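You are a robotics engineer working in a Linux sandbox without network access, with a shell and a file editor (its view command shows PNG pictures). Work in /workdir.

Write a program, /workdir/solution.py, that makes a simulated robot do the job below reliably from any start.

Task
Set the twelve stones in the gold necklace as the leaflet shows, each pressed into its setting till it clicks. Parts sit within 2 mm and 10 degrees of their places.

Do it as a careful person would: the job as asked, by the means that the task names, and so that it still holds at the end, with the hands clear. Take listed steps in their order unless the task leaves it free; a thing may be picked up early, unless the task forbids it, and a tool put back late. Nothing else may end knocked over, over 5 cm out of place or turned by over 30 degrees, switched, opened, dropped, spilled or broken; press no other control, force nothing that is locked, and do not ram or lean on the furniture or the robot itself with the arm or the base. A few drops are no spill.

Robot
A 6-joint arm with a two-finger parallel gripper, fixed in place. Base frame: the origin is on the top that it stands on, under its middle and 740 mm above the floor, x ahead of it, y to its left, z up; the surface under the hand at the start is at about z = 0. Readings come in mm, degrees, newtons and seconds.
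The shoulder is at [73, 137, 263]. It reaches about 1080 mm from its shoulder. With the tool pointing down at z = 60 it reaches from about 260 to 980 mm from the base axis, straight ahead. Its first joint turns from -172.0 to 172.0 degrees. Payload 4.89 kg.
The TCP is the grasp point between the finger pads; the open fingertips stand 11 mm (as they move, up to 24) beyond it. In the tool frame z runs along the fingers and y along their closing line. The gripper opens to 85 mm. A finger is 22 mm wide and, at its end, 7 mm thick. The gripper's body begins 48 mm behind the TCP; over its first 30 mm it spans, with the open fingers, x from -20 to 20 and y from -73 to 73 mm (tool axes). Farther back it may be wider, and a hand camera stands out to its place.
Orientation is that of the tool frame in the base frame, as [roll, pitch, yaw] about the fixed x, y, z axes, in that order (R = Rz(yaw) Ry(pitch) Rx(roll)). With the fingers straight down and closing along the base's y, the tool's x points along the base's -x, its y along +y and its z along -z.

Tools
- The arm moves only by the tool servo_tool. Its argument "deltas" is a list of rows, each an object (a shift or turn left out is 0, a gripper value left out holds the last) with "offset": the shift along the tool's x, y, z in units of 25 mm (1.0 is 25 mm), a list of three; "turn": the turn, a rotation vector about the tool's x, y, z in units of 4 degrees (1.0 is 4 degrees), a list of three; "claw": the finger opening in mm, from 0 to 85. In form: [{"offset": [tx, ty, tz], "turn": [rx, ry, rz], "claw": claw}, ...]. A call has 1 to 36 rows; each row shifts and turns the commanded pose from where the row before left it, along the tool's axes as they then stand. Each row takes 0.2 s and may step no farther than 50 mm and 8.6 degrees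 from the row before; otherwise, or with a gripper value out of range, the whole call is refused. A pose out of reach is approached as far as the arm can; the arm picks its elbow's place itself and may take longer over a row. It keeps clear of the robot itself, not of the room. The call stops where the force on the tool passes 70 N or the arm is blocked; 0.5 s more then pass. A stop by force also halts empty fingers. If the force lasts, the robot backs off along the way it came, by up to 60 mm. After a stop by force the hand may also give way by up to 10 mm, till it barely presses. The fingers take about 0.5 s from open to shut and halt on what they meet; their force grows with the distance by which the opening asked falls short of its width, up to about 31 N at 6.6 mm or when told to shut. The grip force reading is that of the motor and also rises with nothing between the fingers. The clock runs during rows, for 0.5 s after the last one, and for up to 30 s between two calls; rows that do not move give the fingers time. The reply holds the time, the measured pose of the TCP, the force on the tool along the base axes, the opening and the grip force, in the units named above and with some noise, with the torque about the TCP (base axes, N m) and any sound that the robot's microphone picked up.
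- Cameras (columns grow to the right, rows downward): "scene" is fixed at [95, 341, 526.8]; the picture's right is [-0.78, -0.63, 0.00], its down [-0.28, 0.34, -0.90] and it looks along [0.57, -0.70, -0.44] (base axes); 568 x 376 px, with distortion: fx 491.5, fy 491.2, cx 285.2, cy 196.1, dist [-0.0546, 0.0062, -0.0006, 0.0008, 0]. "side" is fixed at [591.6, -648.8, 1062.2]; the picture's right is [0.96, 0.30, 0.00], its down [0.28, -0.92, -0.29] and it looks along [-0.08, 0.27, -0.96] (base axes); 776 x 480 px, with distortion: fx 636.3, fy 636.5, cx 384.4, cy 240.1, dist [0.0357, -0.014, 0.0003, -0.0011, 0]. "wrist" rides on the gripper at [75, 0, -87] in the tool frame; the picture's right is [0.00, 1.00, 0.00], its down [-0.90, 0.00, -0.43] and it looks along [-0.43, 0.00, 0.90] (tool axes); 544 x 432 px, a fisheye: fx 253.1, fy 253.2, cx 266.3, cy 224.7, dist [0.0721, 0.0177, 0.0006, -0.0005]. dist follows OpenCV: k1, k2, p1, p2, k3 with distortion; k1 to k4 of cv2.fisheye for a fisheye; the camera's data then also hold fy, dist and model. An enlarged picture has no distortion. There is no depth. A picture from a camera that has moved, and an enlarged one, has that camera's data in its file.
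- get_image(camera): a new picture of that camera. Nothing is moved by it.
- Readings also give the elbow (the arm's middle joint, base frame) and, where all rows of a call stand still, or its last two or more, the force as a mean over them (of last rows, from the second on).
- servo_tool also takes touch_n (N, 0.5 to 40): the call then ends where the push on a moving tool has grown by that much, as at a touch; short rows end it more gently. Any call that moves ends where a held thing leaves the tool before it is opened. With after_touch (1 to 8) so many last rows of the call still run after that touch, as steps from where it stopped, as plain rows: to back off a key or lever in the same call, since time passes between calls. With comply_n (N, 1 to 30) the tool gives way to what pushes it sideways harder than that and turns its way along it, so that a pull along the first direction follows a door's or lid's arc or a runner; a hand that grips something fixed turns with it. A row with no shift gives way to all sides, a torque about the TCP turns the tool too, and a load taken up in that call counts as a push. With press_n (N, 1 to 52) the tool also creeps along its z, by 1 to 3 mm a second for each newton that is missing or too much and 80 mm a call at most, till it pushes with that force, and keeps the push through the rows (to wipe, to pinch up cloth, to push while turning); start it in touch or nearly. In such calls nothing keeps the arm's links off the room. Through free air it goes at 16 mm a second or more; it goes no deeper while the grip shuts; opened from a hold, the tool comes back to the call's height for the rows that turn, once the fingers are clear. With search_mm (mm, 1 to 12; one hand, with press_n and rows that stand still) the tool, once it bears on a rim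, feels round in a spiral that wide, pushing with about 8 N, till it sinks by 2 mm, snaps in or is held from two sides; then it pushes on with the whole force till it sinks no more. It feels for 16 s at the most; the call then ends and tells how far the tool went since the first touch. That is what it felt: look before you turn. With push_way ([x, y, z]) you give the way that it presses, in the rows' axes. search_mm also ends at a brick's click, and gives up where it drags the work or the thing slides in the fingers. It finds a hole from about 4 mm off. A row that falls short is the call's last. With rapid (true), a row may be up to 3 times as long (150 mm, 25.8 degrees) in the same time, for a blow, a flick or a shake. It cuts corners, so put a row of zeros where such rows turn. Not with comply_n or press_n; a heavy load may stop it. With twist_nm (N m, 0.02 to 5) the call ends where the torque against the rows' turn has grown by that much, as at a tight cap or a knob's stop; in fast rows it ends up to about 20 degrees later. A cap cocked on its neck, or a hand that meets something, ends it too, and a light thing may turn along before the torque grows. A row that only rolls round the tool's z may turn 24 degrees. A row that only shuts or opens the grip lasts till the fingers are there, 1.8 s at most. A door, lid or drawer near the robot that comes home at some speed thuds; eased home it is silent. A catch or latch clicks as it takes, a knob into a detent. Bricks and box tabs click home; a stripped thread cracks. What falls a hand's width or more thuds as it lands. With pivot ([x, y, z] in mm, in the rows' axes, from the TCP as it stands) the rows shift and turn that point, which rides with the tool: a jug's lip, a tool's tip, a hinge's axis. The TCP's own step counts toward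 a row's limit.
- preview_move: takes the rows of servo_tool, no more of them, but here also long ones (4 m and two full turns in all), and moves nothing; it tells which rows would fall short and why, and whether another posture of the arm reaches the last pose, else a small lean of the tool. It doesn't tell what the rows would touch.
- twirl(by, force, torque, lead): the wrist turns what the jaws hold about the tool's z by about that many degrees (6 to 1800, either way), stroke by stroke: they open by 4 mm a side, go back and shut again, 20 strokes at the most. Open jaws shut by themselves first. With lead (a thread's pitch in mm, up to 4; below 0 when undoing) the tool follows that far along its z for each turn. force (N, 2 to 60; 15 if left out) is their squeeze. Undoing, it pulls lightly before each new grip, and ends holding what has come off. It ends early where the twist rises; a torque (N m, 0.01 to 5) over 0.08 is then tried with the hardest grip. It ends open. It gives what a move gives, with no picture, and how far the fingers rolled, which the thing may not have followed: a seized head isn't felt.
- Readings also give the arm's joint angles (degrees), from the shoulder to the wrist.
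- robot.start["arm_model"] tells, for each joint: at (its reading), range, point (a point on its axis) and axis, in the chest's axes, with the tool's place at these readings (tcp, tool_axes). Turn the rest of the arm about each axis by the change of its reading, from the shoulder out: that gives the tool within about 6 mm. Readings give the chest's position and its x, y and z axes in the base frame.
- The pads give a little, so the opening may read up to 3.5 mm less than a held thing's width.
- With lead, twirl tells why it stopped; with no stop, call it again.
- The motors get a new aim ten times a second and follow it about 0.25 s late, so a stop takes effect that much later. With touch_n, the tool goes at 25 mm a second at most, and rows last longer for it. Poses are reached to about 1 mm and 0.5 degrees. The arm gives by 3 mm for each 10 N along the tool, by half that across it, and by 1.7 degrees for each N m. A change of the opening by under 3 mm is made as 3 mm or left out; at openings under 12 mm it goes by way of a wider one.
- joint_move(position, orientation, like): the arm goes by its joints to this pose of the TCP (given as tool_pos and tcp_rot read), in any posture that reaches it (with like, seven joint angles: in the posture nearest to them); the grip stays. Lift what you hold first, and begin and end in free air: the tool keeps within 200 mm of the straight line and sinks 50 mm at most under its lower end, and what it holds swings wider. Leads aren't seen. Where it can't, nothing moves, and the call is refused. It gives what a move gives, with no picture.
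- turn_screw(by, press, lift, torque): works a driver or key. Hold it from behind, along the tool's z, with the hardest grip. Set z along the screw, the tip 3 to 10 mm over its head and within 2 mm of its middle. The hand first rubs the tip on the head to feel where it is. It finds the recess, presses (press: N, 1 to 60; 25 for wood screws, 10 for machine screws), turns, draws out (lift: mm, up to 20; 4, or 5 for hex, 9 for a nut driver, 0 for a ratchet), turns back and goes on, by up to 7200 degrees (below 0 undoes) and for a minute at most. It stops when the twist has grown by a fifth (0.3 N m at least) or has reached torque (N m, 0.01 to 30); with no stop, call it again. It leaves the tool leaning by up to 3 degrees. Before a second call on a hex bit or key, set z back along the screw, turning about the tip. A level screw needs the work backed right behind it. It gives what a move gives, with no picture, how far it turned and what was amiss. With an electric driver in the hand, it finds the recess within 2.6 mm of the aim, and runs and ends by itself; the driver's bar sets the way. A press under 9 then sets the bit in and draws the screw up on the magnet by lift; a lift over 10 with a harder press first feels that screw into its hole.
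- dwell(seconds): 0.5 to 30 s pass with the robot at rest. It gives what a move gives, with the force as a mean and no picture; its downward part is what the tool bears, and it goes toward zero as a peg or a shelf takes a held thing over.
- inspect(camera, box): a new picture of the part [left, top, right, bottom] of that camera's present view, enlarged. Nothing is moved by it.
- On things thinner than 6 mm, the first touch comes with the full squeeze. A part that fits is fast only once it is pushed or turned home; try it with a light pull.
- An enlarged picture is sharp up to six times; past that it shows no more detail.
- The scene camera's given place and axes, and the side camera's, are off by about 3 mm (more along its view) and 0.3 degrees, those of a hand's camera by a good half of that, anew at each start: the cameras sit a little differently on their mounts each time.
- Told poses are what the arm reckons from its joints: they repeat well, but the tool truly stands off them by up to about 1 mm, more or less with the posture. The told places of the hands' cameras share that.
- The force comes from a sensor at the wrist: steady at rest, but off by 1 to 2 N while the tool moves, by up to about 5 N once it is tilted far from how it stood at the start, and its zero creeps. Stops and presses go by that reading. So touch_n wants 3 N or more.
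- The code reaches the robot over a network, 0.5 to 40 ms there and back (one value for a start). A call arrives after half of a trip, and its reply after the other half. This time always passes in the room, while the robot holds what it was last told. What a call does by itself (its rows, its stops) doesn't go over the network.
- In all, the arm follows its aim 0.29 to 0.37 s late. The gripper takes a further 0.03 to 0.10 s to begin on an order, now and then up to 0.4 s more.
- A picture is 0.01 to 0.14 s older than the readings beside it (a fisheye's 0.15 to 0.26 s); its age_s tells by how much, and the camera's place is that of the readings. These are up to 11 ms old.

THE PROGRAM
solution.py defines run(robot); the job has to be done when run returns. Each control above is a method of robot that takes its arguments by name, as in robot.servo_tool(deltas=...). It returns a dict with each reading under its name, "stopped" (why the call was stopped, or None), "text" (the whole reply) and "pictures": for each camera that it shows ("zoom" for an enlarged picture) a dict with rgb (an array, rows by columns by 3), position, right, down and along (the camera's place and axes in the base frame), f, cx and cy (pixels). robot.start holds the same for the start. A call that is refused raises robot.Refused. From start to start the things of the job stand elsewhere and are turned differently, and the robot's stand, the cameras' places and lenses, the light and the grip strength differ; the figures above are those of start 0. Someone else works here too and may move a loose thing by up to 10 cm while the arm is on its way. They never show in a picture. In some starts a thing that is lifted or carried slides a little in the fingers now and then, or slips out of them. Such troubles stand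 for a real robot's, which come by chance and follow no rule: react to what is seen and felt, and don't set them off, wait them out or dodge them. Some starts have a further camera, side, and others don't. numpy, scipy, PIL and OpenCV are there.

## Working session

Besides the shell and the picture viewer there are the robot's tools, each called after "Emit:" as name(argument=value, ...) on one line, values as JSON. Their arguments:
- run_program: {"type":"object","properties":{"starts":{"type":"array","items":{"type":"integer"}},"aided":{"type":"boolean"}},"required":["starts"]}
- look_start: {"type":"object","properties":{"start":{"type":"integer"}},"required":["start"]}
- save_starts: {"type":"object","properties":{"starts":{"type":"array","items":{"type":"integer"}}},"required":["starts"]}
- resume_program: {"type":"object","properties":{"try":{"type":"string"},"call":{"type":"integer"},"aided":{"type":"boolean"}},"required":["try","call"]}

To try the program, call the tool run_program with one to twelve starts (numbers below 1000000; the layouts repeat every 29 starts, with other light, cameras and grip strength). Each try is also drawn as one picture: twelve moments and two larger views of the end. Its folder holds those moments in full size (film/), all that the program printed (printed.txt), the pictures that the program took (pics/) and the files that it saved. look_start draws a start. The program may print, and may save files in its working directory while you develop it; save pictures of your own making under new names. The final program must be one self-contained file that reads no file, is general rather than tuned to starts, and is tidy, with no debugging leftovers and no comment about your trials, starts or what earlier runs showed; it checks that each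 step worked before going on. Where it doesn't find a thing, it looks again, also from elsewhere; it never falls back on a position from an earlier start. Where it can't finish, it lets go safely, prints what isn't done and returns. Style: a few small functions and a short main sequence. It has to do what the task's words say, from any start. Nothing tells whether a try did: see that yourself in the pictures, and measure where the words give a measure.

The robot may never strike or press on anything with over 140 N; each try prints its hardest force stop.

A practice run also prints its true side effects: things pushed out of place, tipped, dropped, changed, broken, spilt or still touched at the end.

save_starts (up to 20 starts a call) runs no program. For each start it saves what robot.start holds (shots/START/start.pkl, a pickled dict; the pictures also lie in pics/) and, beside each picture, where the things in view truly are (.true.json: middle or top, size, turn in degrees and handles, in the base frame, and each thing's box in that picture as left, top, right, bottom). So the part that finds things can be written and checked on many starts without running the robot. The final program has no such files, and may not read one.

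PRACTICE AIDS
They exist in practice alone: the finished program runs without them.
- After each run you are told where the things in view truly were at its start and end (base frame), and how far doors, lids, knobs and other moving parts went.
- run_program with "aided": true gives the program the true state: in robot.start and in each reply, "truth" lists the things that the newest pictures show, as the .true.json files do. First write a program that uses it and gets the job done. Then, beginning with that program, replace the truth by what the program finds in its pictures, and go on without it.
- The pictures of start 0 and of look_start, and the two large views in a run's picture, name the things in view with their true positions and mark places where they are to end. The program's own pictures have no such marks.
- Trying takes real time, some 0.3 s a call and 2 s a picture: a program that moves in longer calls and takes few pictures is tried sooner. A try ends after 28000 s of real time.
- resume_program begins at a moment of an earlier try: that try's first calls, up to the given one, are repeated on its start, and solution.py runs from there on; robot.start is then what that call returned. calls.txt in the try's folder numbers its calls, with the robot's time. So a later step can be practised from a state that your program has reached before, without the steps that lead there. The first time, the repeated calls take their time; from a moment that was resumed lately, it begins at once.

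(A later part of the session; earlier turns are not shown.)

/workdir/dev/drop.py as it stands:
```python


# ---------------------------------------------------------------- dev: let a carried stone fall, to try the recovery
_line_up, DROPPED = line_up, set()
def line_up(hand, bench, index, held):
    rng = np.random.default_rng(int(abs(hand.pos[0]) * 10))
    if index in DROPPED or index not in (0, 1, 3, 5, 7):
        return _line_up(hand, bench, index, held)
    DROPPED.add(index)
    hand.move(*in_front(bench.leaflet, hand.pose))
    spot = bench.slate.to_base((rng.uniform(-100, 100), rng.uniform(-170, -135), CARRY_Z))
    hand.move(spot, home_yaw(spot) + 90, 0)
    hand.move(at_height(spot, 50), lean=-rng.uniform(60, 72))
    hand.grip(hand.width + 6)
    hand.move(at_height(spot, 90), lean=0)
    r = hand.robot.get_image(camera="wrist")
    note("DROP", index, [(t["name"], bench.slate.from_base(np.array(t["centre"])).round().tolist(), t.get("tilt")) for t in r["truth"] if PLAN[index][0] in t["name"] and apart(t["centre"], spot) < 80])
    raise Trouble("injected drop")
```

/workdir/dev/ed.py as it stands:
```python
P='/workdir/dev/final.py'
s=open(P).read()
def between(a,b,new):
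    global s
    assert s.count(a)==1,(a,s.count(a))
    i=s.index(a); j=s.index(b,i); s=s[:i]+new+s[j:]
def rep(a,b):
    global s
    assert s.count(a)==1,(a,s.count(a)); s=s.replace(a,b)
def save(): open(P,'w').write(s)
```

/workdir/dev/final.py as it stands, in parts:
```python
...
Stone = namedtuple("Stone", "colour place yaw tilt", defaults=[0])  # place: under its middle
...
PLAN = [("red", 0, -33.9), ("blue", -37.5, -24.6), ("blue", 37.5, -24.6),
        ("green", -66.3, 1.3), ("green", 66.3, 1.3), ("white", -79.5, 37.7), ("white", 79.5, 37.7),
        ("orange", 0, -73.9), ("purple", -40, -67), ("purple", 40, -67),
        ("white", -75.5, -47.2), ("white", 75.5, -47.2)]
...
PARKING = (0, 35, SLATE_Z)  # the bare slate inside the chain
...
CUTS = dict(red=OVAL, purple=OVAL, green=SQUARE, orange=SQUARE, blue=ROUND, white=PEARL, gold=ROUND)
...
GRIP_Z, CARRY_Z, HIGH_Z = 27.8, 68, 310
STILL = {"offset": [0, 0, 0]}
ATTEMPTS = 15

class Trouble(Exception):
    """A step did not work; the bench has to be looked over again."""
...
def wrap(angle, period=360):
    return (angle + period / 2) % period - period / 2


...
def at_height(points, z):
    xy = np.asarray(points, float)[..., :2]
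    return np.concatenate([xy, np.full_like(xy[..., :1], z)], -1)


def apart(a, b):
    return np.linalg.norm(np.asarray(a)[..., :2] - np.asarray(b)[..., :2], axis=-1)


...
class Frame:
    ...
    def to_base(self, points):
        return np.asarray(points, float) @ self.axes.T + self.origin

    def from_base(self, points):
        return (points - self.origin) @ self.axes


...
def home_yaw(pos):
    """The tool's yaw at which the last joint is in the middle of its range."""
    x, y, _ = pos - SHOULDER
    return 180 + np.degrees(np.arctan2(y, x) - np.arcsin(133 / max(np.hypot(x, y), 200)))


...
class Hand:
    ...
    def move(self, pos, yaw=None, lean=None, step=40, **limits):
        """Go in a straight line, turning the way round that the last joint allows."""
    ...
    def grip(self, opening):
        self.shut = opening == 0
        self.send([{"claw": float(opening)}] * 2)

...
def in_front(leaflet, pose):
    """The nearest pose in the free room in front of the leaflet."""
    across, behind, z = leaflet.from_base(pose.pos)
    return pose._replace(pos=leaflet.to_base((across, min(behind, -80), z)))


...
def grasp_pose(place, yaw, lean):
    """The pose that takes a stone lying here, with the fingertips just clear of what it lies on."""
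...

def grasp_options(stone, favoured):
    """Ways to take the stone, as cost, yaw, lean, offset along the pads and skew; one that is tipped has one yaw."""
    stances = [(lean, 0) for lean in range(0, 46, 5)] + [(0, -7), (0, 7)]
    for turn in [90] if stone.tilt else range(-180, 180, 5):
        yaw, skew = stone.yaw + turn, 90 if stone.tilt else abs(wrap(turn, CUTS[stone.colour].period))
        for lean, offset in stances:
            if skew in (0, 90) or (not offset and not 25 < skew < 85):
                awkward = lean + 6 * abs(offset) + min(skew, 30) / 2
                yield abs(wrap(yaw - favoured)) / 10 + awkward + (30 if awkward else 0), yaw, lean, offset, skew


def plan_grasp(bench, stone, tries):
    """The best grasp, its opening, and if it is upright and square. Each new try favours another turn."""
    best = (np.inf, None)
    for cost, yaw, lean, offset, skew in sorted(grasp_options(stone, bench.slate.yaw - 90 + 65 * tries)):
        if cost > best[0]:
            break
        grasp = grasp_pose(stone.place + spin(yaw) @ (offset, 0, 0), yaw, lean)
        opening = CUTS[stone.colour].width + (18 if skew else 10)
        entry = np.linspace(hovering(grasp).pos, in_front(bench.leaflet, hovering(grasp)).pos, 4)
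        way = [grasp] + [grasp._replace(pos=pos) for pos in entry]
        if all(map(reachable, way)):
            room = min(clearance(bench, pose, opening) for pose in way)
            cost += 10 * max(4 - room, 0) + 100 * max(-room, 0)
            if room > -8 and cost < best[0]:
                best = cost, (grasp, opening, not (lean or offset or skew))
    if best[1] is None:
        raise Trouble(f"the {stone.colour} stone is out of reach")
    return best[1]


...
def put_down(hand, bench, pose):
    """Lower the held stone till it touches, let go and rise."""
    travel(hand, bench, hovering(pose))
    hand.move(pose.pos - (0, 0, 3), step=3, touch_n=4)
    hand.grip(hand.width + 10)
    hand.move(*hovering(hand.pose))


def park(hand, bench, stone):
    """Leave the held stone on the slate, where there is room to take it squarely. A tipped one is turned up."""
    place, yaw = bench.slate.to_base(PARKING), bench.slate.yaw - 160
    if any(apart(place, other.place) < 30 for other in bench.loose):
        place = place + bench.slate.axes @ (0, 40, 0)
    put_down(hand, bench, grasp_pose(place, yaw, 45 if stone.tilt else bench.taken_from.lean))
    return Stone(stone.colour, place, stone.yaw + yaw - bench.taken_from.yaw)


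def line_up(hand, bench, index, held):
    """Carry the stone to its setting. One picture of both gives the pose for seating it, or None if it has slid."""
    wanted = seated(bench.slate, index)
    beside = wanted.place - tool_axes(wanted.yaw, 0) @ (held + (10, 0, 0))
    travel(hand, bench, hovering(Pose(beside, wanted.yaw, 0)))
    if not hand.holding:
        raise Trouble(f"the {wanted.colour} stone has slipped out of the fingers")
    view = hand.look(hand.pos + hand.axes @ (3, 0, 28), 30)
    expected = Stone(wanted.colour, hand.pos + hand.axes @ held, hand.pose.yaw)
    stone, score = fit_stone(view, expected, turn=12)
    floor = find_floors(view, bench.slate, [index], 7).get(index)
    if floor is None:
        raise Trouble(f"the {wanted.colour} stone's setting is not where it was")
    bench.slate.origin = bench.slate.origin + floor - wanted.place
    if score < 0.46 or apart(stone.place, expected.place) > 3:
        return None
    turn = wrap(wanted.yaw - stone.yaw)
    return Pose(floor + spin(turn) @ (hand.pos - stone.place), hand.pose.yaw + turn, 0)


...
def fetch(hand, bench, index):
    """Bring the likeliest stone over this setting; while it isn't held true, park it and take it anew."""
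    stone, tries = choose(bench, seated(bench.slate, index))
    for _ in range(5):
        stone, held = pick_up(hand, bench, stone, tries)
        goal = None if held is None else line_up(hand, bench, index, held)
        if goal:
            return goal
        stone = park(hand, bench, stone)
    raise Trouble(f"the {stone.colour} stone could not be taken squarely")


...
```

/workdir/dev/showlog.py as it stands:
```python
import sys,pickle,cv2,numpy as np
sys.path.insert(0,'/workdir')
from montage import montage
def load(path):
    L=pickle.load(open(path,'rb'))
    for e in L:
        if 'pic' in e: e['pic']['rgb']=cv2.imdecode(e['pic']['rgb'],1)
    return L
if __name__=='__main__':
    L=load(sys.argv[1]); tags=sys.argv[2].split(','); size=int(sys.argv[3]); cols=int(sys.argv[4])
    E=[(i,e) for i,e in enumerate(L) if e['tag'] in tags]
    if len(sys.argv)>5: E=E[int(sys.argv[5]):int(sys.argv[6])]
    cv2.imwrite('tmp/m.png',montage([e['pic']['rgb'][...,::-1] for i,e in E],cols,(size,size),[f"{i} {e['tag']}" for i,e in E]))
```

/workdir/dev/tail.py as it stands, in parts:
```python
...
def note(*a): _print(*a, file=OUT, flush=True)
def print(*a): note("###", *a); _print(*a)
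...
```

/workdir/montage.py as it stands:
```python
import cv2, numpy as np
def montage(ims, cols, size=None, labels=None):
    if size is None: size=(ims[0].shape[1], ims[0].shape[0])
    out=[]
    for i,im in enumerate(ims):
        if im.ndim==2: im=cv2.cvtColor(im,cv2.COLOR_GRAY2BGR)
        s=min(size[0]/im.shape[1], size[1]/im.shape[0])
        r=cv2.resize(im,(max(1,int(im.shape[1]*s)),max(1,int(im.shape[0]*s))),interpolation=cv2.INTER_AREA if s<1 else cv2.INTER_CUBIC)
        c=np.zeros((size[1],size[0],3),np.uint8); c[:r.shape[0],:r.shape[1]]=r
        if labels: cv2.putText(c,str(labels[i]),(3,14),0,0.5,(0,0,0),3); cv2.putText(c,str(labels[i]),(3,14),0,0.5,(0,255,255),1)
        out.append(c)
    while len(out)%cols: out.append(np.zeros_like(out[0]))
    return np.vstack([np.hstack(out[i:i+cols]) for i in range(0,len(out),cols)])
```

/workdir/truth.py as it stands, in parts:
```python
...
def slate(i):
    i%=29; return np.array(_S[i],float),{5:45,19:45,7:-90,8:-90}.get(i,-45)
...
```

Emit:
run_program(starts=[88,89,90], aided=true)

```text
start 88: the program ran to its end; ended at 940 s after 609 calls; force stops 0; side effects: none; picture: runs/020_start88/film.png
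truly, at the start (base frame, mm): white pearl button middle [450.0, -207.0, 6.0], turned -168.0 degrees; square green stone middle [358.0, -94.0, 6.0], turned -141.0 degrees; round blue stone middle [775.0, -388.0, 6.0], turned 42.0 degrees; oval red stone middle [501.0, -119.0, 6.0], turned 130.0 degrees; round blue stone middle [738.0, -504.0, 6.0], turned 159.0 degrees; square green stone middle [735.0, -406.0, 6.0], turned 125.0 degrees; white pearl button middle [853.0, -542.0, 6.0], turned 162.0 degrees; white pearl button middle [487.0, -439.0, 6.0], turned -167.0 degrees; oval purple stone middle [554.0, -90.0, 6.0], turned -72.0 degrees; square orange stone middle [444.0, -363.0, 6.0], turned 99.0 degrees; oval purple stone middle [487.0, -170.0, 6.0], turned 166.0 degrees; white pearl button middle [660.0, -443.0, 6.0], turned -15.0 degrees; gold spacer bead middle [397.0, 81.0, 5.0], turned 17.0 degrees; white pearl bead middle [361.0, 118.0, 8.0], turned -173.0 degrees; blue barrel bead middle [366.0, 46.0, 10.0], turned 79.0 degrees; sun catcher leaflet middle [349.0, 363.0, 133.0], turned -45.0 degrees
truly, at the end (base frame, mm): white pearl button middle [450.0, -207.0, 6.0], turned -168.0 degrees; square green stone middle [358.0, -94.0, 6.0], turned -141.0 degrees; round blue stone middle [775.0, -388.0, 6.0], turned 42.0 degrees; oval red stone middle [522.0, -348.0, 7.0], turned 46.0 degrees; round blue stone middle [738.0, -504.0, 6.0], turned 159.0 degrees; square green stone middle [735.0, -406.0, 6.0], turned 125.0 degrees; white pearl button middle [853.0, -542.0, 6.0], turned 162.0 degrees; white pearl button middle [487.0, -439.0, 6.0], turned -167.0 degrees; oval purple stone middle [554.0, -90.0, 6.0], turned -72.0 degrees; square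 orange stone middle [444.0, -363.0, 6.0], turned 99.0 degrees; oval purple stone middle [487.0, -170.0, 6.0], turned 166.0 degrees; white pearl button middle [660.0, -443.0, 6.0], turned -15.0 degrees; setting slate middle [636.0, -255.0, 10.0], turned -45.0 degrees; necklace leaflet middle [861.0, -115.0, 133.0], turned -37.0 degrees
With 0 stones set: injected drop
With 0 stones set: the red stone is out of reach
With 0 stones set: the red stone is out of reach
With 0 stones set: the red stone is out of reach
With 0 stones set: the red stone is out of reach
With 0 stones set: the red stone is out of reach
With 0 stones set: the red stone is out of reach
With 0 stones set: the red stone is out of reach
With 0 stones set: the red stone is out of reach
With 0 stones set: the red stone is out of reach
With 0 stones set: the red stone is out of reach
With 0 stones set: the red stone is out of reach
With 0 stones set: the red stone is out of reach
With 0 stones set: the red stone is out of reach
With 0 stones set: the red stone is out of reach
Not done: red, blue, blue, green, green, white, white, orange, purple, purple, white, white

start 89: the program ran to its end; ended at 1510 s after 881 calls; force stops 0; side effects: none; picture: runs/020_start89/film.png
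truly, at the start (base frame, mm): white pearl button middle [474.0, -40.0, 6.0], turned -69.0 degrees; square green stone middle [798.0, -427.0, 6.0], turned -9.0 degrees; round blue stone middle [738.0, -445.0, 6.0], turned 98.0 degrees; oval red stone middle [478.0, -178.0, 6.0], turned -176.0 degrees; round blue stone middle [672.0, -532.0, 6.0], turned 126.0 degrees; square green stone middle [532.0, -485.0, 6.0], turned -84.0 degrees; white pearl button middle [766.0, -519.0, 6.0], turned -167.0 degrees; white pearl button middle [836.0, -383.0, 6.0], turned 81.0 degrees; oval purple stone middle [464.0, -375.0, 6.0], turned 164.0 degrees; square orange stone middle [412.0, -178.0, 6.0], turned 101.0 degrees; oval purple stone middle [385.0, -247.0, 6.0], turned -150.0 degrees; white pearl button middle [444.0, -460.0, 6.0], turned 42.0 degrees; setting slate middle [636.0, -325.0, 10.0], turned -45.0 degrees; necklace leaflet middle [840.0, -170.0, 133.0], turned -50.0 degrees; blue barrel bead middle [366.0, -25.0, 10.0], turned 79.0 degrees; teal crystal drop middle [291.0, -101.0, 19.0], turned 135.0 degrees
truly, at the end (base frame, mm): white pearl button middle [606.0, -241.0, 24.0], turned -108.0 degrees; square green stone middle [683.0, -370.0, 24.0], turned -45.0 degrees; round blue stone middle [645.0, -368.0, 24.0], turned 46.0 degrees; oval red stone middle [611.0, -348.0, 24.0], turned 136.0 degrees; round blue stone middle [591.0, -315.0, 24.0], turned 127.0 degrees; square green stone middle [589.0, -277.0, 24.0], turned 45.0 degrees; white pearl button middle [766.0, -519.0, 6.0], turned -167.0 degrees; white pearl button middle [718.0, -354.0, 24.0], turned 81.0 degrees; oval purple stone middle [464.0, -375.0, 6.0], turned 164.0 degrees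; square orange stone middle [577.0, -460.0, 6.0], turned 127.0 degrees; oval purple stone middle [385.0, -247.0, 6.0], turned -150.0 degrees; white pearl button middle [444.0, -460.0, 6.0], turned 42.0 degrees; setting slate middle [635.0, -324.0, 10.0], turned -45.0 degrees; necklace leaflet middle [840.0, -170.0, 133.0], turned -50.0 degrees
With 0 stones set: injected drop
With 1 stones set: injected drop
With 2 stones set: the blue stone is not where it was
With 2 stones set: the blue stone is not where it was
With 2 stones set: the blue stone is out of reach
With 2 stones set: the blue stone is not where it was
With 2 stones set: the blue stone is not where it was
With 2 stones set: the blue stone is not where it was
With 2 stones set: the blue stone is not where it was
With 2 stones set: the blue stone could not be taken squarely
With 3 stones set: injected drop
With 5 stones set: injected drop
With 7 stones set: injected drop
With 7 stones set: the orange stone is out of reach
With 7 stones set: the orange stone is out of reach
Not done: orange, purple, purple, white, white

start 90: the program ran to its end; ended at 1049 s after 615 calls; force stops 0; side effects: none; picture: runs/020_start90/film.png
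truly, at the start (base frame, mm): white pearl button middle [461.0, -225.0, 6.0], turned 123.0 degrees; square green stone middle [450.0, -115.0, 6.0], turned -65.0 degrees; round blue stone middle [820.0, -283.0, 6.0], turned 47.0 degrees; oval red stone middle [557.0, -67.0, 6.0], turned -86.0 degrees; round blue stone middle [633.0, -480.0, 6.0], turned 65.0 degrees; square green stone middle [596.0, -519.0, 6.0], turned 111.0 degrees; white pearl button middle [781.0, -471.0, 6.0], turned -165.0 degrees; white pearl button middle [812.0, -411.0, 6.0], turned 101.0 degrees; oval purple stone middle [369.0, -238.0, 6.0], turned -153.0 degrees; square orange stone middle [553.0, 5.0, 6.0], turned -75.0 degrees; oval purple stone middle [511.0, -134.0, 6.0], turned 41.0 degrees; white pearl button middle [947.0, -418.0, 6.0], turned 55.0 degrees; necklace leaflet middle [838.0, -93.0, 133.0], turned -50.0 degrees; setting slate middle [636.0, -255.0, 10.0], turned -45.0 degrees; gold spacer bead middle [397.0, 81.0, 5.0], turned 17.0 degrees; blue barrel bead middle [366.0, 46.0, 10.0], turned 79.0 degrees
truly, at the end (base frame, mm): white pearl button middle [655.0, -341.0, 24.0], turned 104.0 degrees; square green stone middle [589.0, -206.0, 24.0], turned -45.0 degrees; round blue stone middle [591.0, -245.0, 24.0], turned 42.0 degrees; oval red stone middle [611.0, -278.0, 24.0], turned -44.0 degrees; round blue stone middle [644.0, -298.0, 24.0], turned 67.0 degrees; square green stone middle [683.0, -300.0, 24.0], turned 135.0 degrees; white pearl button middle [718.0, -284.0, 24.0], turned -165.0 degrees; white pearl button middle [606.0, -171.0, 24.0], turned 102.0 degrees; oval purple stone middle [616.0, -330.0, 24.0], turned -44.0 degrees; square orange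 stone middle [583.0, -306.0, 24.0], turned 135.0 degrees; oval purple stone middle [559.0, -273.0, 24.0], turned 135.0 degrees; white pearl button middle [548.0, -234.0, 24.0], turned 21.0 degrees; setting slate middle [635.0, -254.0, 10.0], turned -45.0 degrees; necklace leaflet middle [838.0, -93.0, 133.0], turned -50.0 degrees
With 0 stones set: injected drop
With 1 stones set: injected drop
With 3 stones set: injected drop
With 5 stones set: injected drop
With 7 stones set: injected drop
With 11 stones set: the white stone is not where it was
With 11 stones set: the white stone is out of reach
All twelve stones are set.
```

```bash
cd /workdir; for n in 88 89 90; do echo == $n; grep -E "^DROP|^PARK|EXAMINE.*tilt', (90|133|180)|###|FIT examine.* (0|90|133|180)$|PLAN_GRASP" runs/020_start$n/dev.txt | grep -B7 -E "###.*(reach|where|squarely)" | awk '!s[$0]++' | head -44 | cut -c1-130; done; python3 - <<'EOF'
import sys; sys.path[:0]=['/workdir','/workdir/dev']
import cv2,numpy as np
from showlog import load
from montage import montage
from final import *
ims=[];lab=[]
for n in (88,89,90):
    L=load(f'runs/020_start{n}/log.pkl'); k=0
    for i,e in enumerate(L):
        if e['tag']!='pick_up' or 'fits' not in e or len(e['fits'])<2: continue
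        p=e['fits'][0][1][1]; t=min(e['truth'],key=lambda t:apart(t['centre'],p)) if e['truth'] else {}
        k+=1
        if n==88 and k>2: continue
        ims.append(e['pic']['rgb'][...,::-1]); lab.append(f"{n} {i} {t.get('tilt')} {t.get('name','')[:9]}")
print(len(ims))
cv2.imwrite('tmp/m.png',montage(ims[:35],7,(180,180),lab[:35]))
EOF
```

```text
== 88
### With 0 stones set: injected drop
PLAN_GRASP ('red', array([ -11.3, -146.5,    0. ]), 'turn', 1, 'lean', 0, True, 'room', 26.2) cpu 0.0
FIT examine red [-0.4  1.8] 4 0.48 True 0
FIT examine red [-1.6  2. ] -180 0.73 True 90
FIT examine red [-0.2 -1.4] 6 0.43 False 133
FIT examine red [-1.8  0.2] -176 0.54 False 180
EXAMINE ('red', 'tilt', 90, -134) cpu 4.5
### With 0 stones set: the red stone is out of reach
PLAN_GRASP ('red', array([ -12.4, -146.8,    0. ]), 'turn', 3, 'lean', 0, True, 'room', 25.8) cpu 0.0
FIT examine red [-0.2  0.6] 0 0.48 True 0
FIT examine red [-1.2  0.6] 176 0.72 True 90
FIT examine red [ 0.  -2.6] 6 0.44 False 133
FIT examine red [-1.4 -1.2] -178 0.56 False 180
EXAMINE ('red', 'tilt', 90, 224) cpu 4.4
PLAN_GRASP ('red', array([ -12. , -146.7,    0. ]), 'turn', -179, 'lean', 0, True, 'room', 26.3) cpu 0.0
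FIT examine red [-1.2  0.2] -4 0.44 False 0
FIT examine red [-1.2  1.6] -180 0.65 True 90
FIT examine red [ 1.8 -0.2] -12 0.42 False 133
FIT examine red [0.4 1.8] -2 0.48 False 180
EXAMINE ('red', 'tilt', 90, -134) cpu 4.9
PLAN_GRASP ('red', array([ -11.1, -147.5,    0. ]), 'turn', -173, 'lean', 0, True, 'room', 25.5) cpu 0.0
FIT examine red [-1.   1.6] -8 0.43 False 0
FIT examine red [-1.2  3.4] 174 0.64 True 90
FIT examine red [2.  1.4] -14 0.43 False 133
FIT examine red [0.6 3.4] -8 0.47 False 180
EXAMINE ('red', 'tilt', 90, 226) cpu 4.8
PLAN_GRASP ('red', array([ -12. , -145.4,    0. ]), 'turn', -179, 'lean', 0, True, 'room', 25.1) cpu 0.0
FIT examine red [-1.8 -0.4] -4 0.44 False 0
FIT examine red [-2.   1.2] -180 0.65 True 90
FIT examine red [ 1.2 -0.8] -12 0.42 False 133
FIT examine red [-0.2  1.2] -2 0.49 False 180
PLAN_GRASP ('red', array([ -11.3, -146.8,    0. ]), 'turn', -1, 'lean', 0, True, 'room', 26.7) cpu 0.0
FIT examine red [-0.4  1.4] 4 0.47 True 0
FIT examine red [-1.8  1.4] -178 0.72 True 90
FIT examine red [-0.2 -1.8] 8 0.43 False 133
FIT examine red [-2.  -0.2] -178 0.54 False 180
EXAMINE ('red', 'tilt', 90, -134) cpu 4.4
PLAN_GRASP ('red', array([ -10.3, -145.8,    0. ]), 'turn', 1, 'lean', 0, True, 'room', 25.4) cpu 0.0
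FIT examine red [-1.6  1.4] 2 0.48 True 0
FIT examine red [-2.8  1.4] -180 0.7 True 90
FIT examine red [-1.4 -1.8] 6 0.43 False 133
FIT examine red [-3.  -0.4] -176 0.53 False 180
EXAMINE ('red', 'tilt', 90, -134) cpu 4.6
PLAN_GRASP ('red', array([ -12.5, -145.9,    0. ]), 'turn', 179, 'lean', 0, True, 'room', 25.7) cpu 0.0
== 89
PLAN_GRASP ('blue', array([  92.4, -168.2,    0. ]), 'turn', 45, 'lean', 0, False, 'room', 17.2) cpu 0.0
PARK ('blue', 180) cpu 0.0
PLAN_GRASP ('blue', array([ 0. , 35. , 15.5]), 'turn', 65, 'lean', 0, True, 'room', 2.8) cpu 0.1
FIT examine blue [10.  -7.6] 0 0.36 False 0
FIT examine blue [10.  -8.8] -92 0.3 False 90
FIT examine blue [ 10. -10.] 174 0.52 False 133
FIT examine blue [10.  -7.6] -118 0.35 False 180
### With 2 stones set: the blue stone is not where it was
PLAN_GRASP ('blue', array([-464.4,  -33.4,    0. ]), 'turn', 130, 'lean', 20, False, 'room', 10.7) cpu 0.0
FIT examine blue [-7.2 -2.8] 0 0.46 False 0
FIT examine blue [ 0.6 -4. ] -20 0.48 False 90
FIT examine blue [-4.  -3.6] -98 0.53 False 133
FIT examine blue [ 1.  -2.4] -110 0.41 False 180
PLAN_GRASP ('blue', array([18.3, 39. , 15.5]), 'turn', 65, 'lean', 0, True, 'room', 2.8) cpu 0.1
FIT examine blue [-4.   2.8] 0 0.68 False 0
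FIT examine blue [-2.6  1.6] 166 0.62 False 90
FIT examine blue [-3.6  1.2] -152 0.72 False 133
FIT examine blue [-3.   0.4] -110 0.87 True 180
EXAMINE ('blue', 'tilt', 180, -110) cpu 4.2
### With 2 stones set: the blue stone is out of reach
--
PLAN_GRASP ('blue', array([15.6, 36.4, 15.5]), 'turn', 71, 'lean', 0, False, 'room', 2.8) cpu 0.0
PLAN_GRASP ('blue', array([-0. , 35. , 15.5]), 'turn', -165, 'lean', 0, True, 'room', 2.8) cpu 0.1
FIT examine blue [6.8 9.4] 0 0.07 False 0
FIT examine blue [6.8 3.4] -178 0.22 False 90
FIT examine blue [5.8 7.6] -34 0.13 False 133
FIT examine blue [-10.   -3.6] -132 0.08 False 180
PLAN_GRASP ('blue', array([13.8, 43.7, 15.5]), 'turn', 151, 'lean', 0, False, 'room', 2.8) cpu 0.0
PARK ('blue', 133) cpu 0.0
PLAN_GRASP ('blue', array([ 0. , 35. , 15.5]), 'turn', -35, 'lean', 0, True, 'room', 2.8) cpu 0.1
FIT examine blue [ 9.6 10. ] 0 0.12 False 0
FIT examine blue [ 9.4 -6. ] -146 0.16 True 90
FIT examine blue [10. -6.] -142 0.28 True 133
FIT examine blue [10. -6.] -112 0.15 False 180
PLAN_GRASP ('blue', array([-461.7,  -36.1,    0. ]), 'turn', 125, 'lean', 20, False, 'room', 8.0) cpu 0.1
FIT examine blue [-6.4  1.8] 0 0.45 False 0
FIT examine blue [1.6 0.4] -24 0.47 False 90
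FIT examine blue [-3.4  1.2] -102 0.52 False 133
FIT examine blue [1.6 1.4] -116 0.41 False 180
PLAN_GRASP ('blue', array([-464.9,  -34.1,    0. ]), 'turn', 160, 'lean', 20, False, 'room', 15.3) cpu 0.0
FIT examine blue [-5.8 -6.8] 0 0.43 False 0
FIT examine blue [ 2.8 -3.2] 40 0.51 False 90
FIT examine blue [-2.4 -6. ] -68 0.47 False 133
FIT examine blue [ 2.4 -4.2] -136 0.37 False 180
== 90
PLAN_GRASP ('white', array([   2.7, -141. ,    0. ]), 'turn', 49, 'lean', 0, False, 'room', 7.1) cpu 0.0
PARK ('white', 180) cpu 0.0
PLAN_GRASP ('white', array([-0. , 35. , 15.5]), 'turn', 130, 'lean', 0, True, 'room', 2.8) cpu 0.1
FIT examine white [ 10. -10.] 0 0.56 False 0
FIT examine white [10.  -9.6] -32 0.27 False 90
FIT examine white [10.  -9.6] 150 0.28 True 133
FIT examine white [ 10. -10.] -132 0.39 False 180
### With 11 stones set: the white stone is not where it was
PLAN_GRASP ('white', array([16.2, 37.6, 15.5]), 'turn', 65, 'lean', 0, True, 'room', 2.8) cpu 0.2
FIT examine white [-0.6  2.2] 0 0.87 False 0
FIT examine white [-0.2  0.6] -160 0.64 False 90
FIT examine white [-0.4  0. ] -148 0.73 False 133
FIT examine white [0.2 0.4] -138 0.82 True 180
EXAMINE ('white', 'tilt', 180, -138) cpu 4.6
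### With 11 stones set: the white stone is out of reach
25
```

View /workdir/tmp/m.png

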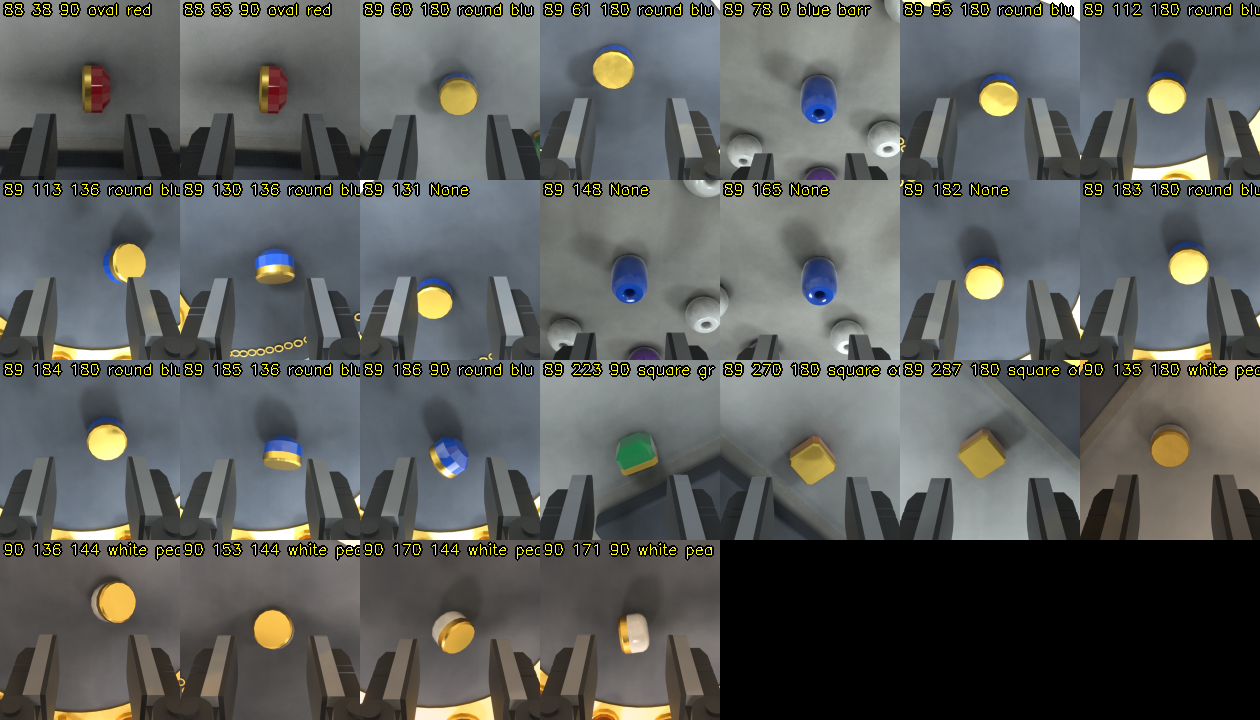

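```bash
cd /workdir/dev && cat > e21.py <<'EOF'
from ed import *
between('def grasp_options(','''

def plan_grasp''','''def grasp_options(stone, favoured):
    """Ways to take the stone: cost, yaw, lean, offset along the pads, and skew to its sides."""
    stances = [(lean, 0) for lean in range(0, 46, 5)] + [(0, -7), (0, 7)]
    for turn in (90, -90) if stone.tilt else range(-180, 180, 5):
        yaw, skew = stone.yaw + turn, 90 if stone.tilt else abs(wrap(turn, CUTS[stone.colour].period))
        detour = 60 * (turn < 0) if stone.tilt else abs(wrap(yaw - favoured)) / 10
        for lean, offset in stances:
            if skew in (0, 90) or (not offset and not 25 < skew < 85):
                awkward = lean + 6 * abs(offset) + min(skew, 30) / 2
                yield detour + awkward + (30 if awkward else 0), yaw, lean, offset, skew
''')
between('def park(','''

def line_up''','''def park(hand, bench, stone):
    """Leave the held stone on the slate, where there is room to take it squarely.

    A tipped stone that is held with its base toward the camera is turned up by leaning the hand.
    """
    place, yaw = bench.slate.to_base(PARKING), bench.slate.yaw - 160
    if any(apart(place, other.place) < 30 for other in bench.loose):
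        place = place + bench.slate.axes @ (0, 40, 0)
    turn = wrap(bench.taken_from.yaw - stone.yaw)
    put_down(hand, bench, grasp_pose(place, yaw, 45 if stone.tilt and turn > 0 else bench.taken_from.lean))
    return Stone(stone.colour, place, yaw - turn)
''')
rep("ATTEMPTS = 15","ATTEMPTS = 20")
save()
EOF
python3 e21.py && sed -i 's/index not in (0, 1, 3, 5, 7)/index not in (0, 3, 8)/' drop.py && cat final.py tail.py drop.py > ../solution.py
```

```text
(no output)
```

Emit:
run_program(starts=[88,91,92,93], aided=true)

```text
start 88: the program ran to its end; ended at 1412 s after 805 calls; force stops 0; side effects: none; picture: runs/021_start88/film.png
truly, at the start (base frame, mm): white pearl button middle [450.0, -207.0, 6.0], turned -168.0 degrees; square green stone middle [358.0, -94.0, 6.0], turned -141.0 degrees; round blue stone middle [775.0, -388.0, 6.0], turned 42.0 degrees; oval red stone middle [501.0, -119.0, 6.0], turned 130.0 degrees; round blue stone middle [738.0, -504.0, 6.0], turned 159.0 degrees; square green stone middle [735.0, -406.0, 6.0], turned 125.0 degrees; white pearl button middle [853.0, -542.0, 6.0], turned 162.0 degrees; white pearl button middle [487.0, -439.0, 6.0], turned -167.0 degrees; oval purple stone middle [554.0, -90.0, 6.0], turned -72.0 degrees; square orange stone middle [444.0, -363.0, 6.0], turned 99.0 degrees; oval purple stone middle [487.0, -170.0, 6.0], turned 166.0 degrees; white pearl button middle [660.0, -443.0, 6.0], turned -15.0 degrees; gold spacer bead middle [397.0, 81.0, 5.0], turned 17.0 degrees; white pearl bead middle [361.0, 118.0, 8.0], turned -173.0 degrees; blue barrel bead middle [366.0, 46.0, 10.0], turned 79.0 degrees; sun catcher leaflet middle [349.0, 363.0, 133.0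], turned -45.0 degrees
truly, at the end (base frame, mm): white pearl button middle [606.0, -171.0, 24.0], turned -168.0 degrees; square green stone middle [590.0, -206.0, 24.0], turned 45.0 degrees; round blue stone middle [645.0, -298.0, 24.0], turned 40.0 degrees; oval red stone middle [612.0, -278.0, 24.0], turned -43.0 degrees; round blue stone middle [592.0, -245.0, 24.0], turned 159.0 degrees; square green stone middle [683.0, -300.0, 24.0], turned 135.0 degrees; white pearl button middle [655.0, -341.0, 24.0], turned 131.0 degrees; white pearl button middle [549.0, -234.0, 24.0], turned -167.0 degrees; oval purple stone middle [560.0, -273.0, 24.0], turned 135.0 degrees; square orange stone middle [583.0, -306.0, 24.0], turned 135.0 degrees; oval purple stone middle [616.0, -330.0, 24.0], turned -44.0 degrees; white pearl button middle [718.0, -284.0, 24.0], turned -15.0 degrees; setting slate middle [636.0, -254.0, 10.0], turned -45.0 degrees; necklace leaflet middle [861.0, -115.0, 133.0], turned -37.0 degrees
With 0 stones set: injected drop
With 0 stones set: the red stone is not where it was
With 0 stones set: the red stone could not be taken squarely
With 1 stones set: the blue stone was not gripped well
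With 3 stones set: injected drop
With 8 stones set: injected drop
With 8 stones set: the purple stone is not where it was
All twelve stones are set.

start 91: the program ran to its end; ended at 894 s after 549 calls; force stops 0; side effects: none; picture: runs/021_start91/film.png
truly, at the start (base frame, mm): white pearl button middle [411.0, -365.0, 6.0], turned 16.0 degrees; square green stone middle [529.0, -372.0, 6.0], turned -146.0 degrees; round blue stone middle [628.0, -132.0, 6.0], turned 37.0 degrees; oval red stone middle [858.0, -418.0, 6.0], turned -22.0 degrees; round blue stone middle [780.0, -551.0, 6.0], turned -142.0 degrees; square green stone middle [847.0, -667.0, 6.0], turned 100.0 degrees; white pearl button middle [920.0, -403.0, 6.0], turned 176.0 degrees; white pearl button middle [826.0, -469.0, 6.0], turned 170.0 degrees; oval purple stone middle [517.0, -164.0, 6.0], turned 1.0 degrees; square orange stone middle [528.0, -39.0, 6.0], turned 97.0 degrees; oval purple stone middle [569.0, -180.0, 6.0], turned -160.0 degrees; white pearl button middle [617.0, -498.0, 6.0], turned -13.0 degrees; teal crystal drop middle [362.0, -101.0, 19.0], turned 135.0 degrees
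truly, at the end (base frame, mm): white pearl button middle [620.0, -305.0, 24.0], turned 16.0 degrees; square green stone middle [661.0, -277.0, 24.0], turned -46.0 degrees; round blue stone middle [663.0, -316.0, 24.0], turned 38.0 degrees; oval red stone middle [682.0, -349.0, 24.0], turned -45.0 degrees; round blue stone middle [716.0, -369.0, 24.0], turned -142.0 degrees; square green stone middle [754.0, -371.0, 24.0], turned 45.0 degrees; white pearl button middle [726.0, -412.0, 24.0], turned 147.0 degrees; white pearl button middle [789.0, -355.0, 24.0], turned 170.0 degrees; oval purple stone middle [687.0, -401.0, 24.0], turned 136.0 degrees; square orange stone middle [654.0, -377.0, 24.0], turned 135.0 degrees; oval purple stone middle [631.0, -344.0, 24.0], turned 135.0 degrees; white pearl button middle [677.0, -242.0, 24.0], turned -12.0 degrees; setting slate middle [707.0, -325.0, 10.0], turned -45.0 degrees; necklace leaflet middle [929.0, -146.0, 133.0], turned -50.0 degrees
With 0 stones set: injected drop
With 3 stones set: the green stone is not where it was
With 3 stones set: injected drop
With 8 stones set: injected drop
With 9 stones set: the purple stone is not where it was
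All twelve stones are set.

start 92: the program ran to its end; ended at 863 s after 473 calls; force stops 0; side effects: none; picture: runs/021_start92/film.png
truly, at the start (base frame, mm): white pearl button middle [539.0, 749.0, 6.0], turned -64.0 degrees; square green stone middle [517.0, 554.0, 6.0], turned 97.0 degrees; round blue stone middle [550.0, 843.0, 6.0], turned -145.0 degrees; oval red stone middle [144.0, 662.0, 6.0], turned 82.0 degrees; round blue stone middle [432.0, 841.0, 6.0], turned -140.0 degrees; square green stone middle [612.0, 654.0, 6.0], turned -167.0 degrees; white pearl button middle [296.0, 513.0, 6.0], turned 147.0 degrees; white pearl button middle [561.0, 660.0, 6.0], turned -130.0 degrees; oval purple stone middle [445.0, 621.0, 6.0], turned -171.0 degrees; square orange stone middle [47.0, 530.0, 6.0], turned -41.0 degrees; oval purple stone middle [261.0, 485.0, 6.0], turned -100.0 degrees; white pearl button middle [499.0, 868.0, 6.0], turned 180.0 degrees; blue barrel bead middle [25.0, 436.0, 10.0], turned 169.0 degrees; white pearl bead middle [62.0, 399.0, 8.0], turned -147.0 degrees; teal crystal drop middle [101.0, 362.0, 19.0], turned -135.0 degrees; gold spacer bead middle [-10.0, 468.0, 5.0], turned 107.0 degrees
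truly, at the end (base frame, mm): white pearl button middle [412.0, 725.0, 24.0], turned -62.0 degrees; square green stone middle [371.0, 753.0, 24.0], turned -45.0 degrees; round blue stone middle [369.0, 715.0, 24.0], turned -149.0 degrees; oval red stone middle [349.0, 681.0, 24.0], turned 45.0 degrees; round blue stone middle [315.0, 662.0, 24.0], turned 145.0 degrees; square green stone middle [277.0, 660.0, 24.0], turned -135.0 degrees; white pearl button middle [242.0, 676.0, 24.0], turned 147.0 degrees; white pearl button middle [304.0, 619.0, 24.0], turned -131.0 degrees; oval purple stone middle [400.0, 686.0, 24.0], turned -135.0 degrees; square orange stone middle [377.0, 653.0, 24.0], turned -45.0 degrees; oval purple stone middle [343.0, 630.0, 24.0], turned -135.0 degrees; white pearl button middle [355.0, 788.0, 24.0], turned 160.0 degrees; setting slate middle [325.0, 706.0, 10.0], turned 45.0 degrees; necklace leaflet middle [145.0, 930.0, 133.0], turned 40.0 degrees
With 0 stones set: injected drop
With 3 stones set: injected drop
With 8 stones set: injected drop
All twelve stones are set.

start 93: the program ran to its end; ended at 3546 s after 1920 calls; force stops 0; side effects: none; picture: runs/021_start93/film.png
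truly, at the start (base frame, mm): white pearl button middle [424.0, -152.0, 6.0], turned -29.0 degrees; square green stone middle [690.0, -481.0, 6.0], turned -14.0 degrees; round blue stone middle [709.0, -519.0, 6.0], turned -3.0 degrees; oval red stone middle [462.0, -102.0, 6.0], turned -178.0 degrees; round blue stone middle [870.0, -505.0, 6.0], turned -167.0 degrees; square green stone middle [721.0, -442.0, 6.0], turned 147.0 degrees; white pearl button middle [770.0, -479.0, 6.0], turned -118.0 degrees; white pearl button middle [710.0, -594.0, 6.0], turned -45.0 degrees; oval purple stone middle [514.0, -55.0, 6.0], turned 159.0 degrees; square orange stone middle [499.0, -391.0, 6.0], turned 143.0 degrees; oval purple stone middle [512.0, -447.0, 6.0], turned -150.0 degrees; white pearl button middle [659.0, -591.0, 6.0], turned 151.0 degrees; setting slate middle [636.0, -325.0, 10.0], turned -45.0 degrees; teal crystal drop middle [291.0, -101.0, 19.0], turned 135.0 degrees; white pearl bead middle [328.0, -62.0, 8.0], turned 123.0 degrees
truly, at the end (base frame, mm): white pearl button middle [424.0, -152.0, 6.0], turned -29.0 degrees; square green stone middle [690.0, -481.0, 6.0], turned -14.0 degrees; round blue stone middle [709.0, -519.0, 6.0], turned -3.0 degrees; oval red stone middle [661.0, -301.0, 23.0], turned 65.0 degrees; round blue stone middle [870.0, -505.0, 6.0], turned -167.0 degrees; square green stone middle [721.0, -442.0, 6.0], turned 147.0 degrees; white pearl button middle [770.0, -479.0, 6.0], turned -118.0 degrees; white pearl button middle [710.0, -594.0, 6.0], turned -45.0 degrees; oval purple stone middle [514.0, -55.0, 6.0], turned 159.0 degrees; square orange stone middle [499.0, -391.0, 6.0], turned 143.0 degrees;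 oval purple stone middle [512.0, -447.0, 6.0], turned -150.0 degrees; white pearl button middle [659.0, -591.0, 6.0], turned 151.0 degrees; setting slate middle [636.0, -325.0, 10.0], turned -45.0 degrees; necklace leaflet middle [813.0, -124.0, 133.0], turned -49.0 degrees
With 0 stones set: injected drop
With 0 stones set: the red stone could not be taken squarely
With 0 stones set: the red stone could not be taken squarely
With 0 stones set: the red stone could not be taken squarely
With 0 stones set: the red stone could not be taken squarely
With 0 stones set: the red stone could not be taken squarely
With 0 stones set: the red stone could not be taken squarely
With 0 stones set: the red stone could not be taken squarely
With 0 stones set: the red stone could not be taken squarely
With 0 stones set: the red stone could not be taken squarely
With 0 stones set: the red stone could not be taken squarely
With 0 stones set: the red stone could not be taken squarely
With 0 stones set: the red stone could not be taken squarely
With 0 stones set: the red stone could not be taken squarely
With 0 stones set: the red stone could not be taken squarely
With 0 stones set: the red stone could not be taken squarely
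With 0 stones set: the red stone could not be taken squarely
With 0 stones set: the red stone could not be taken squarely
With 0 stones set: the red stone could not be taken squarely
With 0 stones set: the red stone could not be taken squarely
Not done: red, blue, blue, green, green, white, white, orange, purple, purple, white, white
```

```bash
cd /workdir; for n in 88 91 92 93; do echo == $n; grep -E "^DROP|^PARK|###" runs/021_start$n/dev.txt | sed -E "s/ cpu.*//; s/PARK \('(.)[a-z]*', ([0-9]+)\)/\1\2/; s/### With ([0-9]+) stones set: /|/" | head -34 | cut -c1-70 | tr '\n' ' '; echo; done; grep -E "grip<pick_up|^PLAN_GRASP|put_down<park<fetch.*stopped|EXAMINE" runs/021_start93/dev.txt | sed -n 18,34p | cut -c1-125;  python3 - <<'EOF'
import sys; sys.path[:0]=['/workdir','/workdir/dev']
import cv2,numpy as np
from showlog import load
from montage import montage
from final import *
ims=[];lab=[]
L=load(f'runs/021_start93/log.pkl')
for i,e in enumerate(L):
    if e['tag']!='pick_up' or 'fits' not in e or len(e['fits'])<2: continue
    p=e['fits'][0][1][1]; t=min(e['truth'],key=lambda t:apart(t['centre'],p)) if e['truth'] else {}
    ims.append(e['pic']['rgb'][...,::-1]); lab.append(f"{i} {t.get('tilt')}")
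cv2.imwrite('tmp/m.png',montage(ims[:12],6,(180,180),lab[:12]))
EOF
```

```text
== 88
DROP 0 [('oval red stone', [44.0, -179.0, 7.0], 131)] |injected drop r133 |the red stone is not where it was r180 r180 r133 r133 r90 |the red stone could not be taken squarely |the blue stone was not gripped well DROP 3 [('square green stone', [52.0, -155.0, 6.0], 180)] |injected drop g180 g180 g133 g90 DROP 8 [] |injected drop p180 p180 p133 |the purple stone is not where it was p180 p180 p133 p90 w0 ### All twelve stones are set. 
== 91
DROP 0 [('oval red stone', [-55.0, -159.0, 7.0], 90)] |injected drop r90 |the green stone is not where it was DROP 3 [('square green stone', [-97.0, -132.0, 9.0], 90)] |injected drop g90 g0 DROP 8 [('oval purple stone', [-12.0, -192.0, 6.0], 0)] |injected drop |the purple stone is not where it was w0 ### All twelve stones are set. 
== 92
DROP 0 [('oval red stone', [62.0, -186.0, 7.0], 131)] |injected drop r133 r90 b0 b0 DROP 3 [('square green stone', [10.0, -166.0, 6.0], 180)] |injected drop g180 g133 g90 w0 DROP 8 [('oval purple stone', [72.0, -205.0, 7.0], 90)] |injected drop p90 ### All twelve stones are set. 
== 93
DROP 0 [('oval red stone', [-96.0, -203.0, 7.0], 90)] |injected drop r90 r90 r90 r90 r90 |the red stone could not be taken squarely r90 r90 r90 r90 r90 |the red stone could not be taken squarely r90 r90 r90 r90 r90 |the red stone could not be taken squarely r90 r90 r90 r90 r90 |the red stone could not be taken squarely r90 r90 r90 r90 r90 |the red stone could not be taken squarely r90 r90 
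   grip<pick_up<fetch t 208.5 [ 661.  -300.9   43.3] 155 0 F [-0.1, 0.2, -0.1] w 22.8 42.9   
   put_down<park<fetch t 214.6 [ 662.3 -300.9   43.1] 155 0 F [0.4, 0.3, 0.5] w 22.8 42.2 stopped in row 11: the force on the
PLAN_GRASP ('red', array([-0. , 35. , 15.5]), 'turn', 20, 'lean', 0, True, 'room', 2.8) cpu 0.0
EXAMINE ('red', 'tilt', 90, 245) cpu 4.9
PLAN_GRASP ('red', array([ 0.6, 35.6, 15.5]), 'turn', -70, 'lean', 0, False, 'room', 2.8) cpu 0.0
   grip<pick_up<fetch t 234.8 [ 662.3 -301.7   43.5] 155 0 F [0.2, 0.7, 0.0] w 22.8 42.8   
   put_down<park<fetch t 240.9 [ 661.6 -301.6   43.5] 155 0 F [0.7, 0.0, 0.2] w 22.8 43.0 stopped in row 11: the force on the
PLAN_GRASP ('red', array([-0. , 35. , 15.5]), 'turn', 20, 'lean', 0, True, 'room', 2.8) cpu 0.0
EXAMINE ('red', 'tilt', 90, 245) cpu 4.9
PLAN_GRASP ('red', array([-0.1, 34.6, 15.5]), 'turn', -70, 'lean', 0, False, 'room', 2.8) cpu 0.0
   grip<pick_up<fetch t 261.0 [ 660.9 -301.7   43.8] 155 0 F [0.5, 0.1, -0.1] w 22.8 42.6   
   put_down<park<fetch t 267.1 [ 662.1 -300.8   43.6] 155 0 F [0.5, -0.1, 0.3] w 22.8 43.0 stopped in row 11: the force on th
PLAN_GRASP ('red', array([ 1. , 36. , 15.5]), 'turn', 23, 'lean', 0, True, 'room', 2.8) cpu 0.0
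EXAMINE ('red', 'tilt', 90, 244) cpu 4.2
PLAN_GRASP ('red', array([-0. , 35.9, 15.5]), 'turn', -71, 'lean', 0, False, 'room', 2.8) cpu 0.0
   grip<pick_up<fetch t 336.1 [ 662.7 -301.3   43.6] 154 0 F [0.5, -0.1, 0.2] w 22.8 42.9   
   put_down<park<fetch t 342.1 [ 662.2 -300.5   43.7] 154 0 F [0.5, 0.2, 0.5] w 22.8 42.3 stopped in row 11: the force on the
```

View /workdir/tmp/m.png

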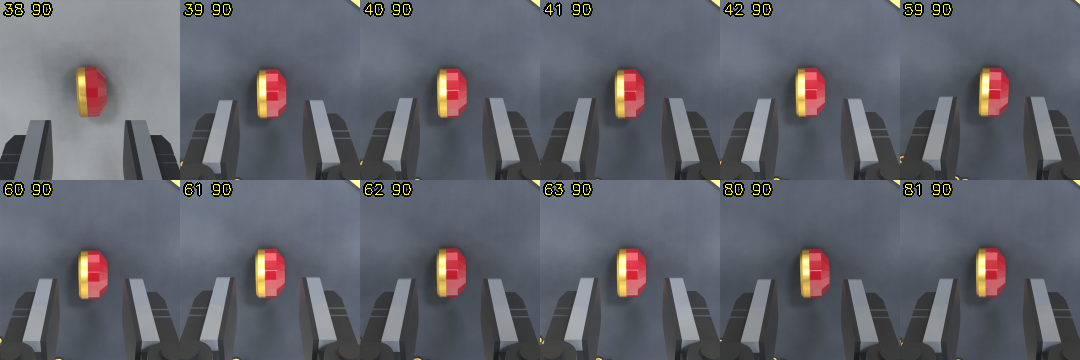

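```bash
cd /workdir/dev && cat > e22.py <<'EOF'
from ed import *
between('def park(','''

def line_up''','''def park(hand, bench, stone):
    """Leave the held stone on the slate, where there is room to take it squarely.

    A tipped stone is turned up by leaning the hand, or else laid so that the next grasp can do that.
    """
    place, yaw, lean = bench.slate.to_base(PARKING), bench.slate.yaw - 160, bench.taken_from.lean
    if any(apart(place, other.place) < 30 for other in bench.loose):
        place = place + bench.slate.axes @ (0, 40, 0)
    turn = wrap(bench.taken_from.yaw - stone.yaw)
    if stone.tilt:
        yaw, lean = (yaw, 45) if turn > 0 else (yaw + 70, lean)
    put_down(hand, bench, grasp_pose(place, yaw, lean))
    return Stone(stone.colour, place, yaw - turn)
''')
rep("    for _ in range(5):\n        stone, held","    for _ in range(6):\n        stone, held")
save()
EOF
python3 e22.py && cat > drop.py <<'EOF'


# ---------------------------------------------------------------- dev: let a carried stone fall, to try the recovery
_line_up, DROPPED = line_up, set()
def line_up(hand, bench, index, held):
    if index in DROPPED or index not in (0, 3, 8):
        return _line_up(hand, bench, index, held)
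    DROPPED.add(index)
    hand.move(*in_front(bench.leaflet, hand.pose))
    if index == 0:   # on its side, base away from the robot
        spot = bench.slate.to_base((-60, -170, CARRY_Z))
        hand.move(spot, home_yaw(spot) + 5, 0)
        hand.move(at_height(spot, 45), lean=-68)
        hand.grip(hand.width + 6)
        hand.move(at_height(spot, 90), lean=0)
    else:            # pushed against the slate's edge
        spot = bench.slate.to_base((0, -150, CARRY_Z))
        hand.move(spot, bench.slate.yaw - (90 if index == 3 else 180), 0)
        hand.move(at_height(spot, GRIP_Z + 1.5))
        hand.grip(hand.width + 10); hand.move(at_height(spot, CARRY_Z)); hand.grip(0)
        hand.move(bench.slate.to_base((0, -185, CARRY_Z)), bench.slate.yaw - 90); hand.move(at_height(hand.pos, GRIP_Z))
        hand.move(bench.slate.to_base((0, -107.5 - 11 - (17 if index == 3 else 15) - 1, GRIP_Z)), step=5)
        hand.move(bench.slate.to_base((0, -160, GRIP_Z))); hand.move(at_height(hand.pos, CARRY_Z))
    r = hand.robot.get_image(camera="wrist")
    note("DROP", index, [(t["name"], bench.slate.from_base(np.array(t["centre"])).round().tolist(), t.get("tilt")) for t in r["truth"] if PLAN[index][0] in t["name"] and apart(t["centre"], spot) < 80])
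    raise Trouble("injected drop")
EOF
sed -i 's/^ATTEMPTS = 20/ATTEMPTS = 20/' final.py; cat final.py tail.py drop.py > ../solution.py; echo "ATTEMPTS = 8" >> ../solution.py
```

```text
(no output)
```

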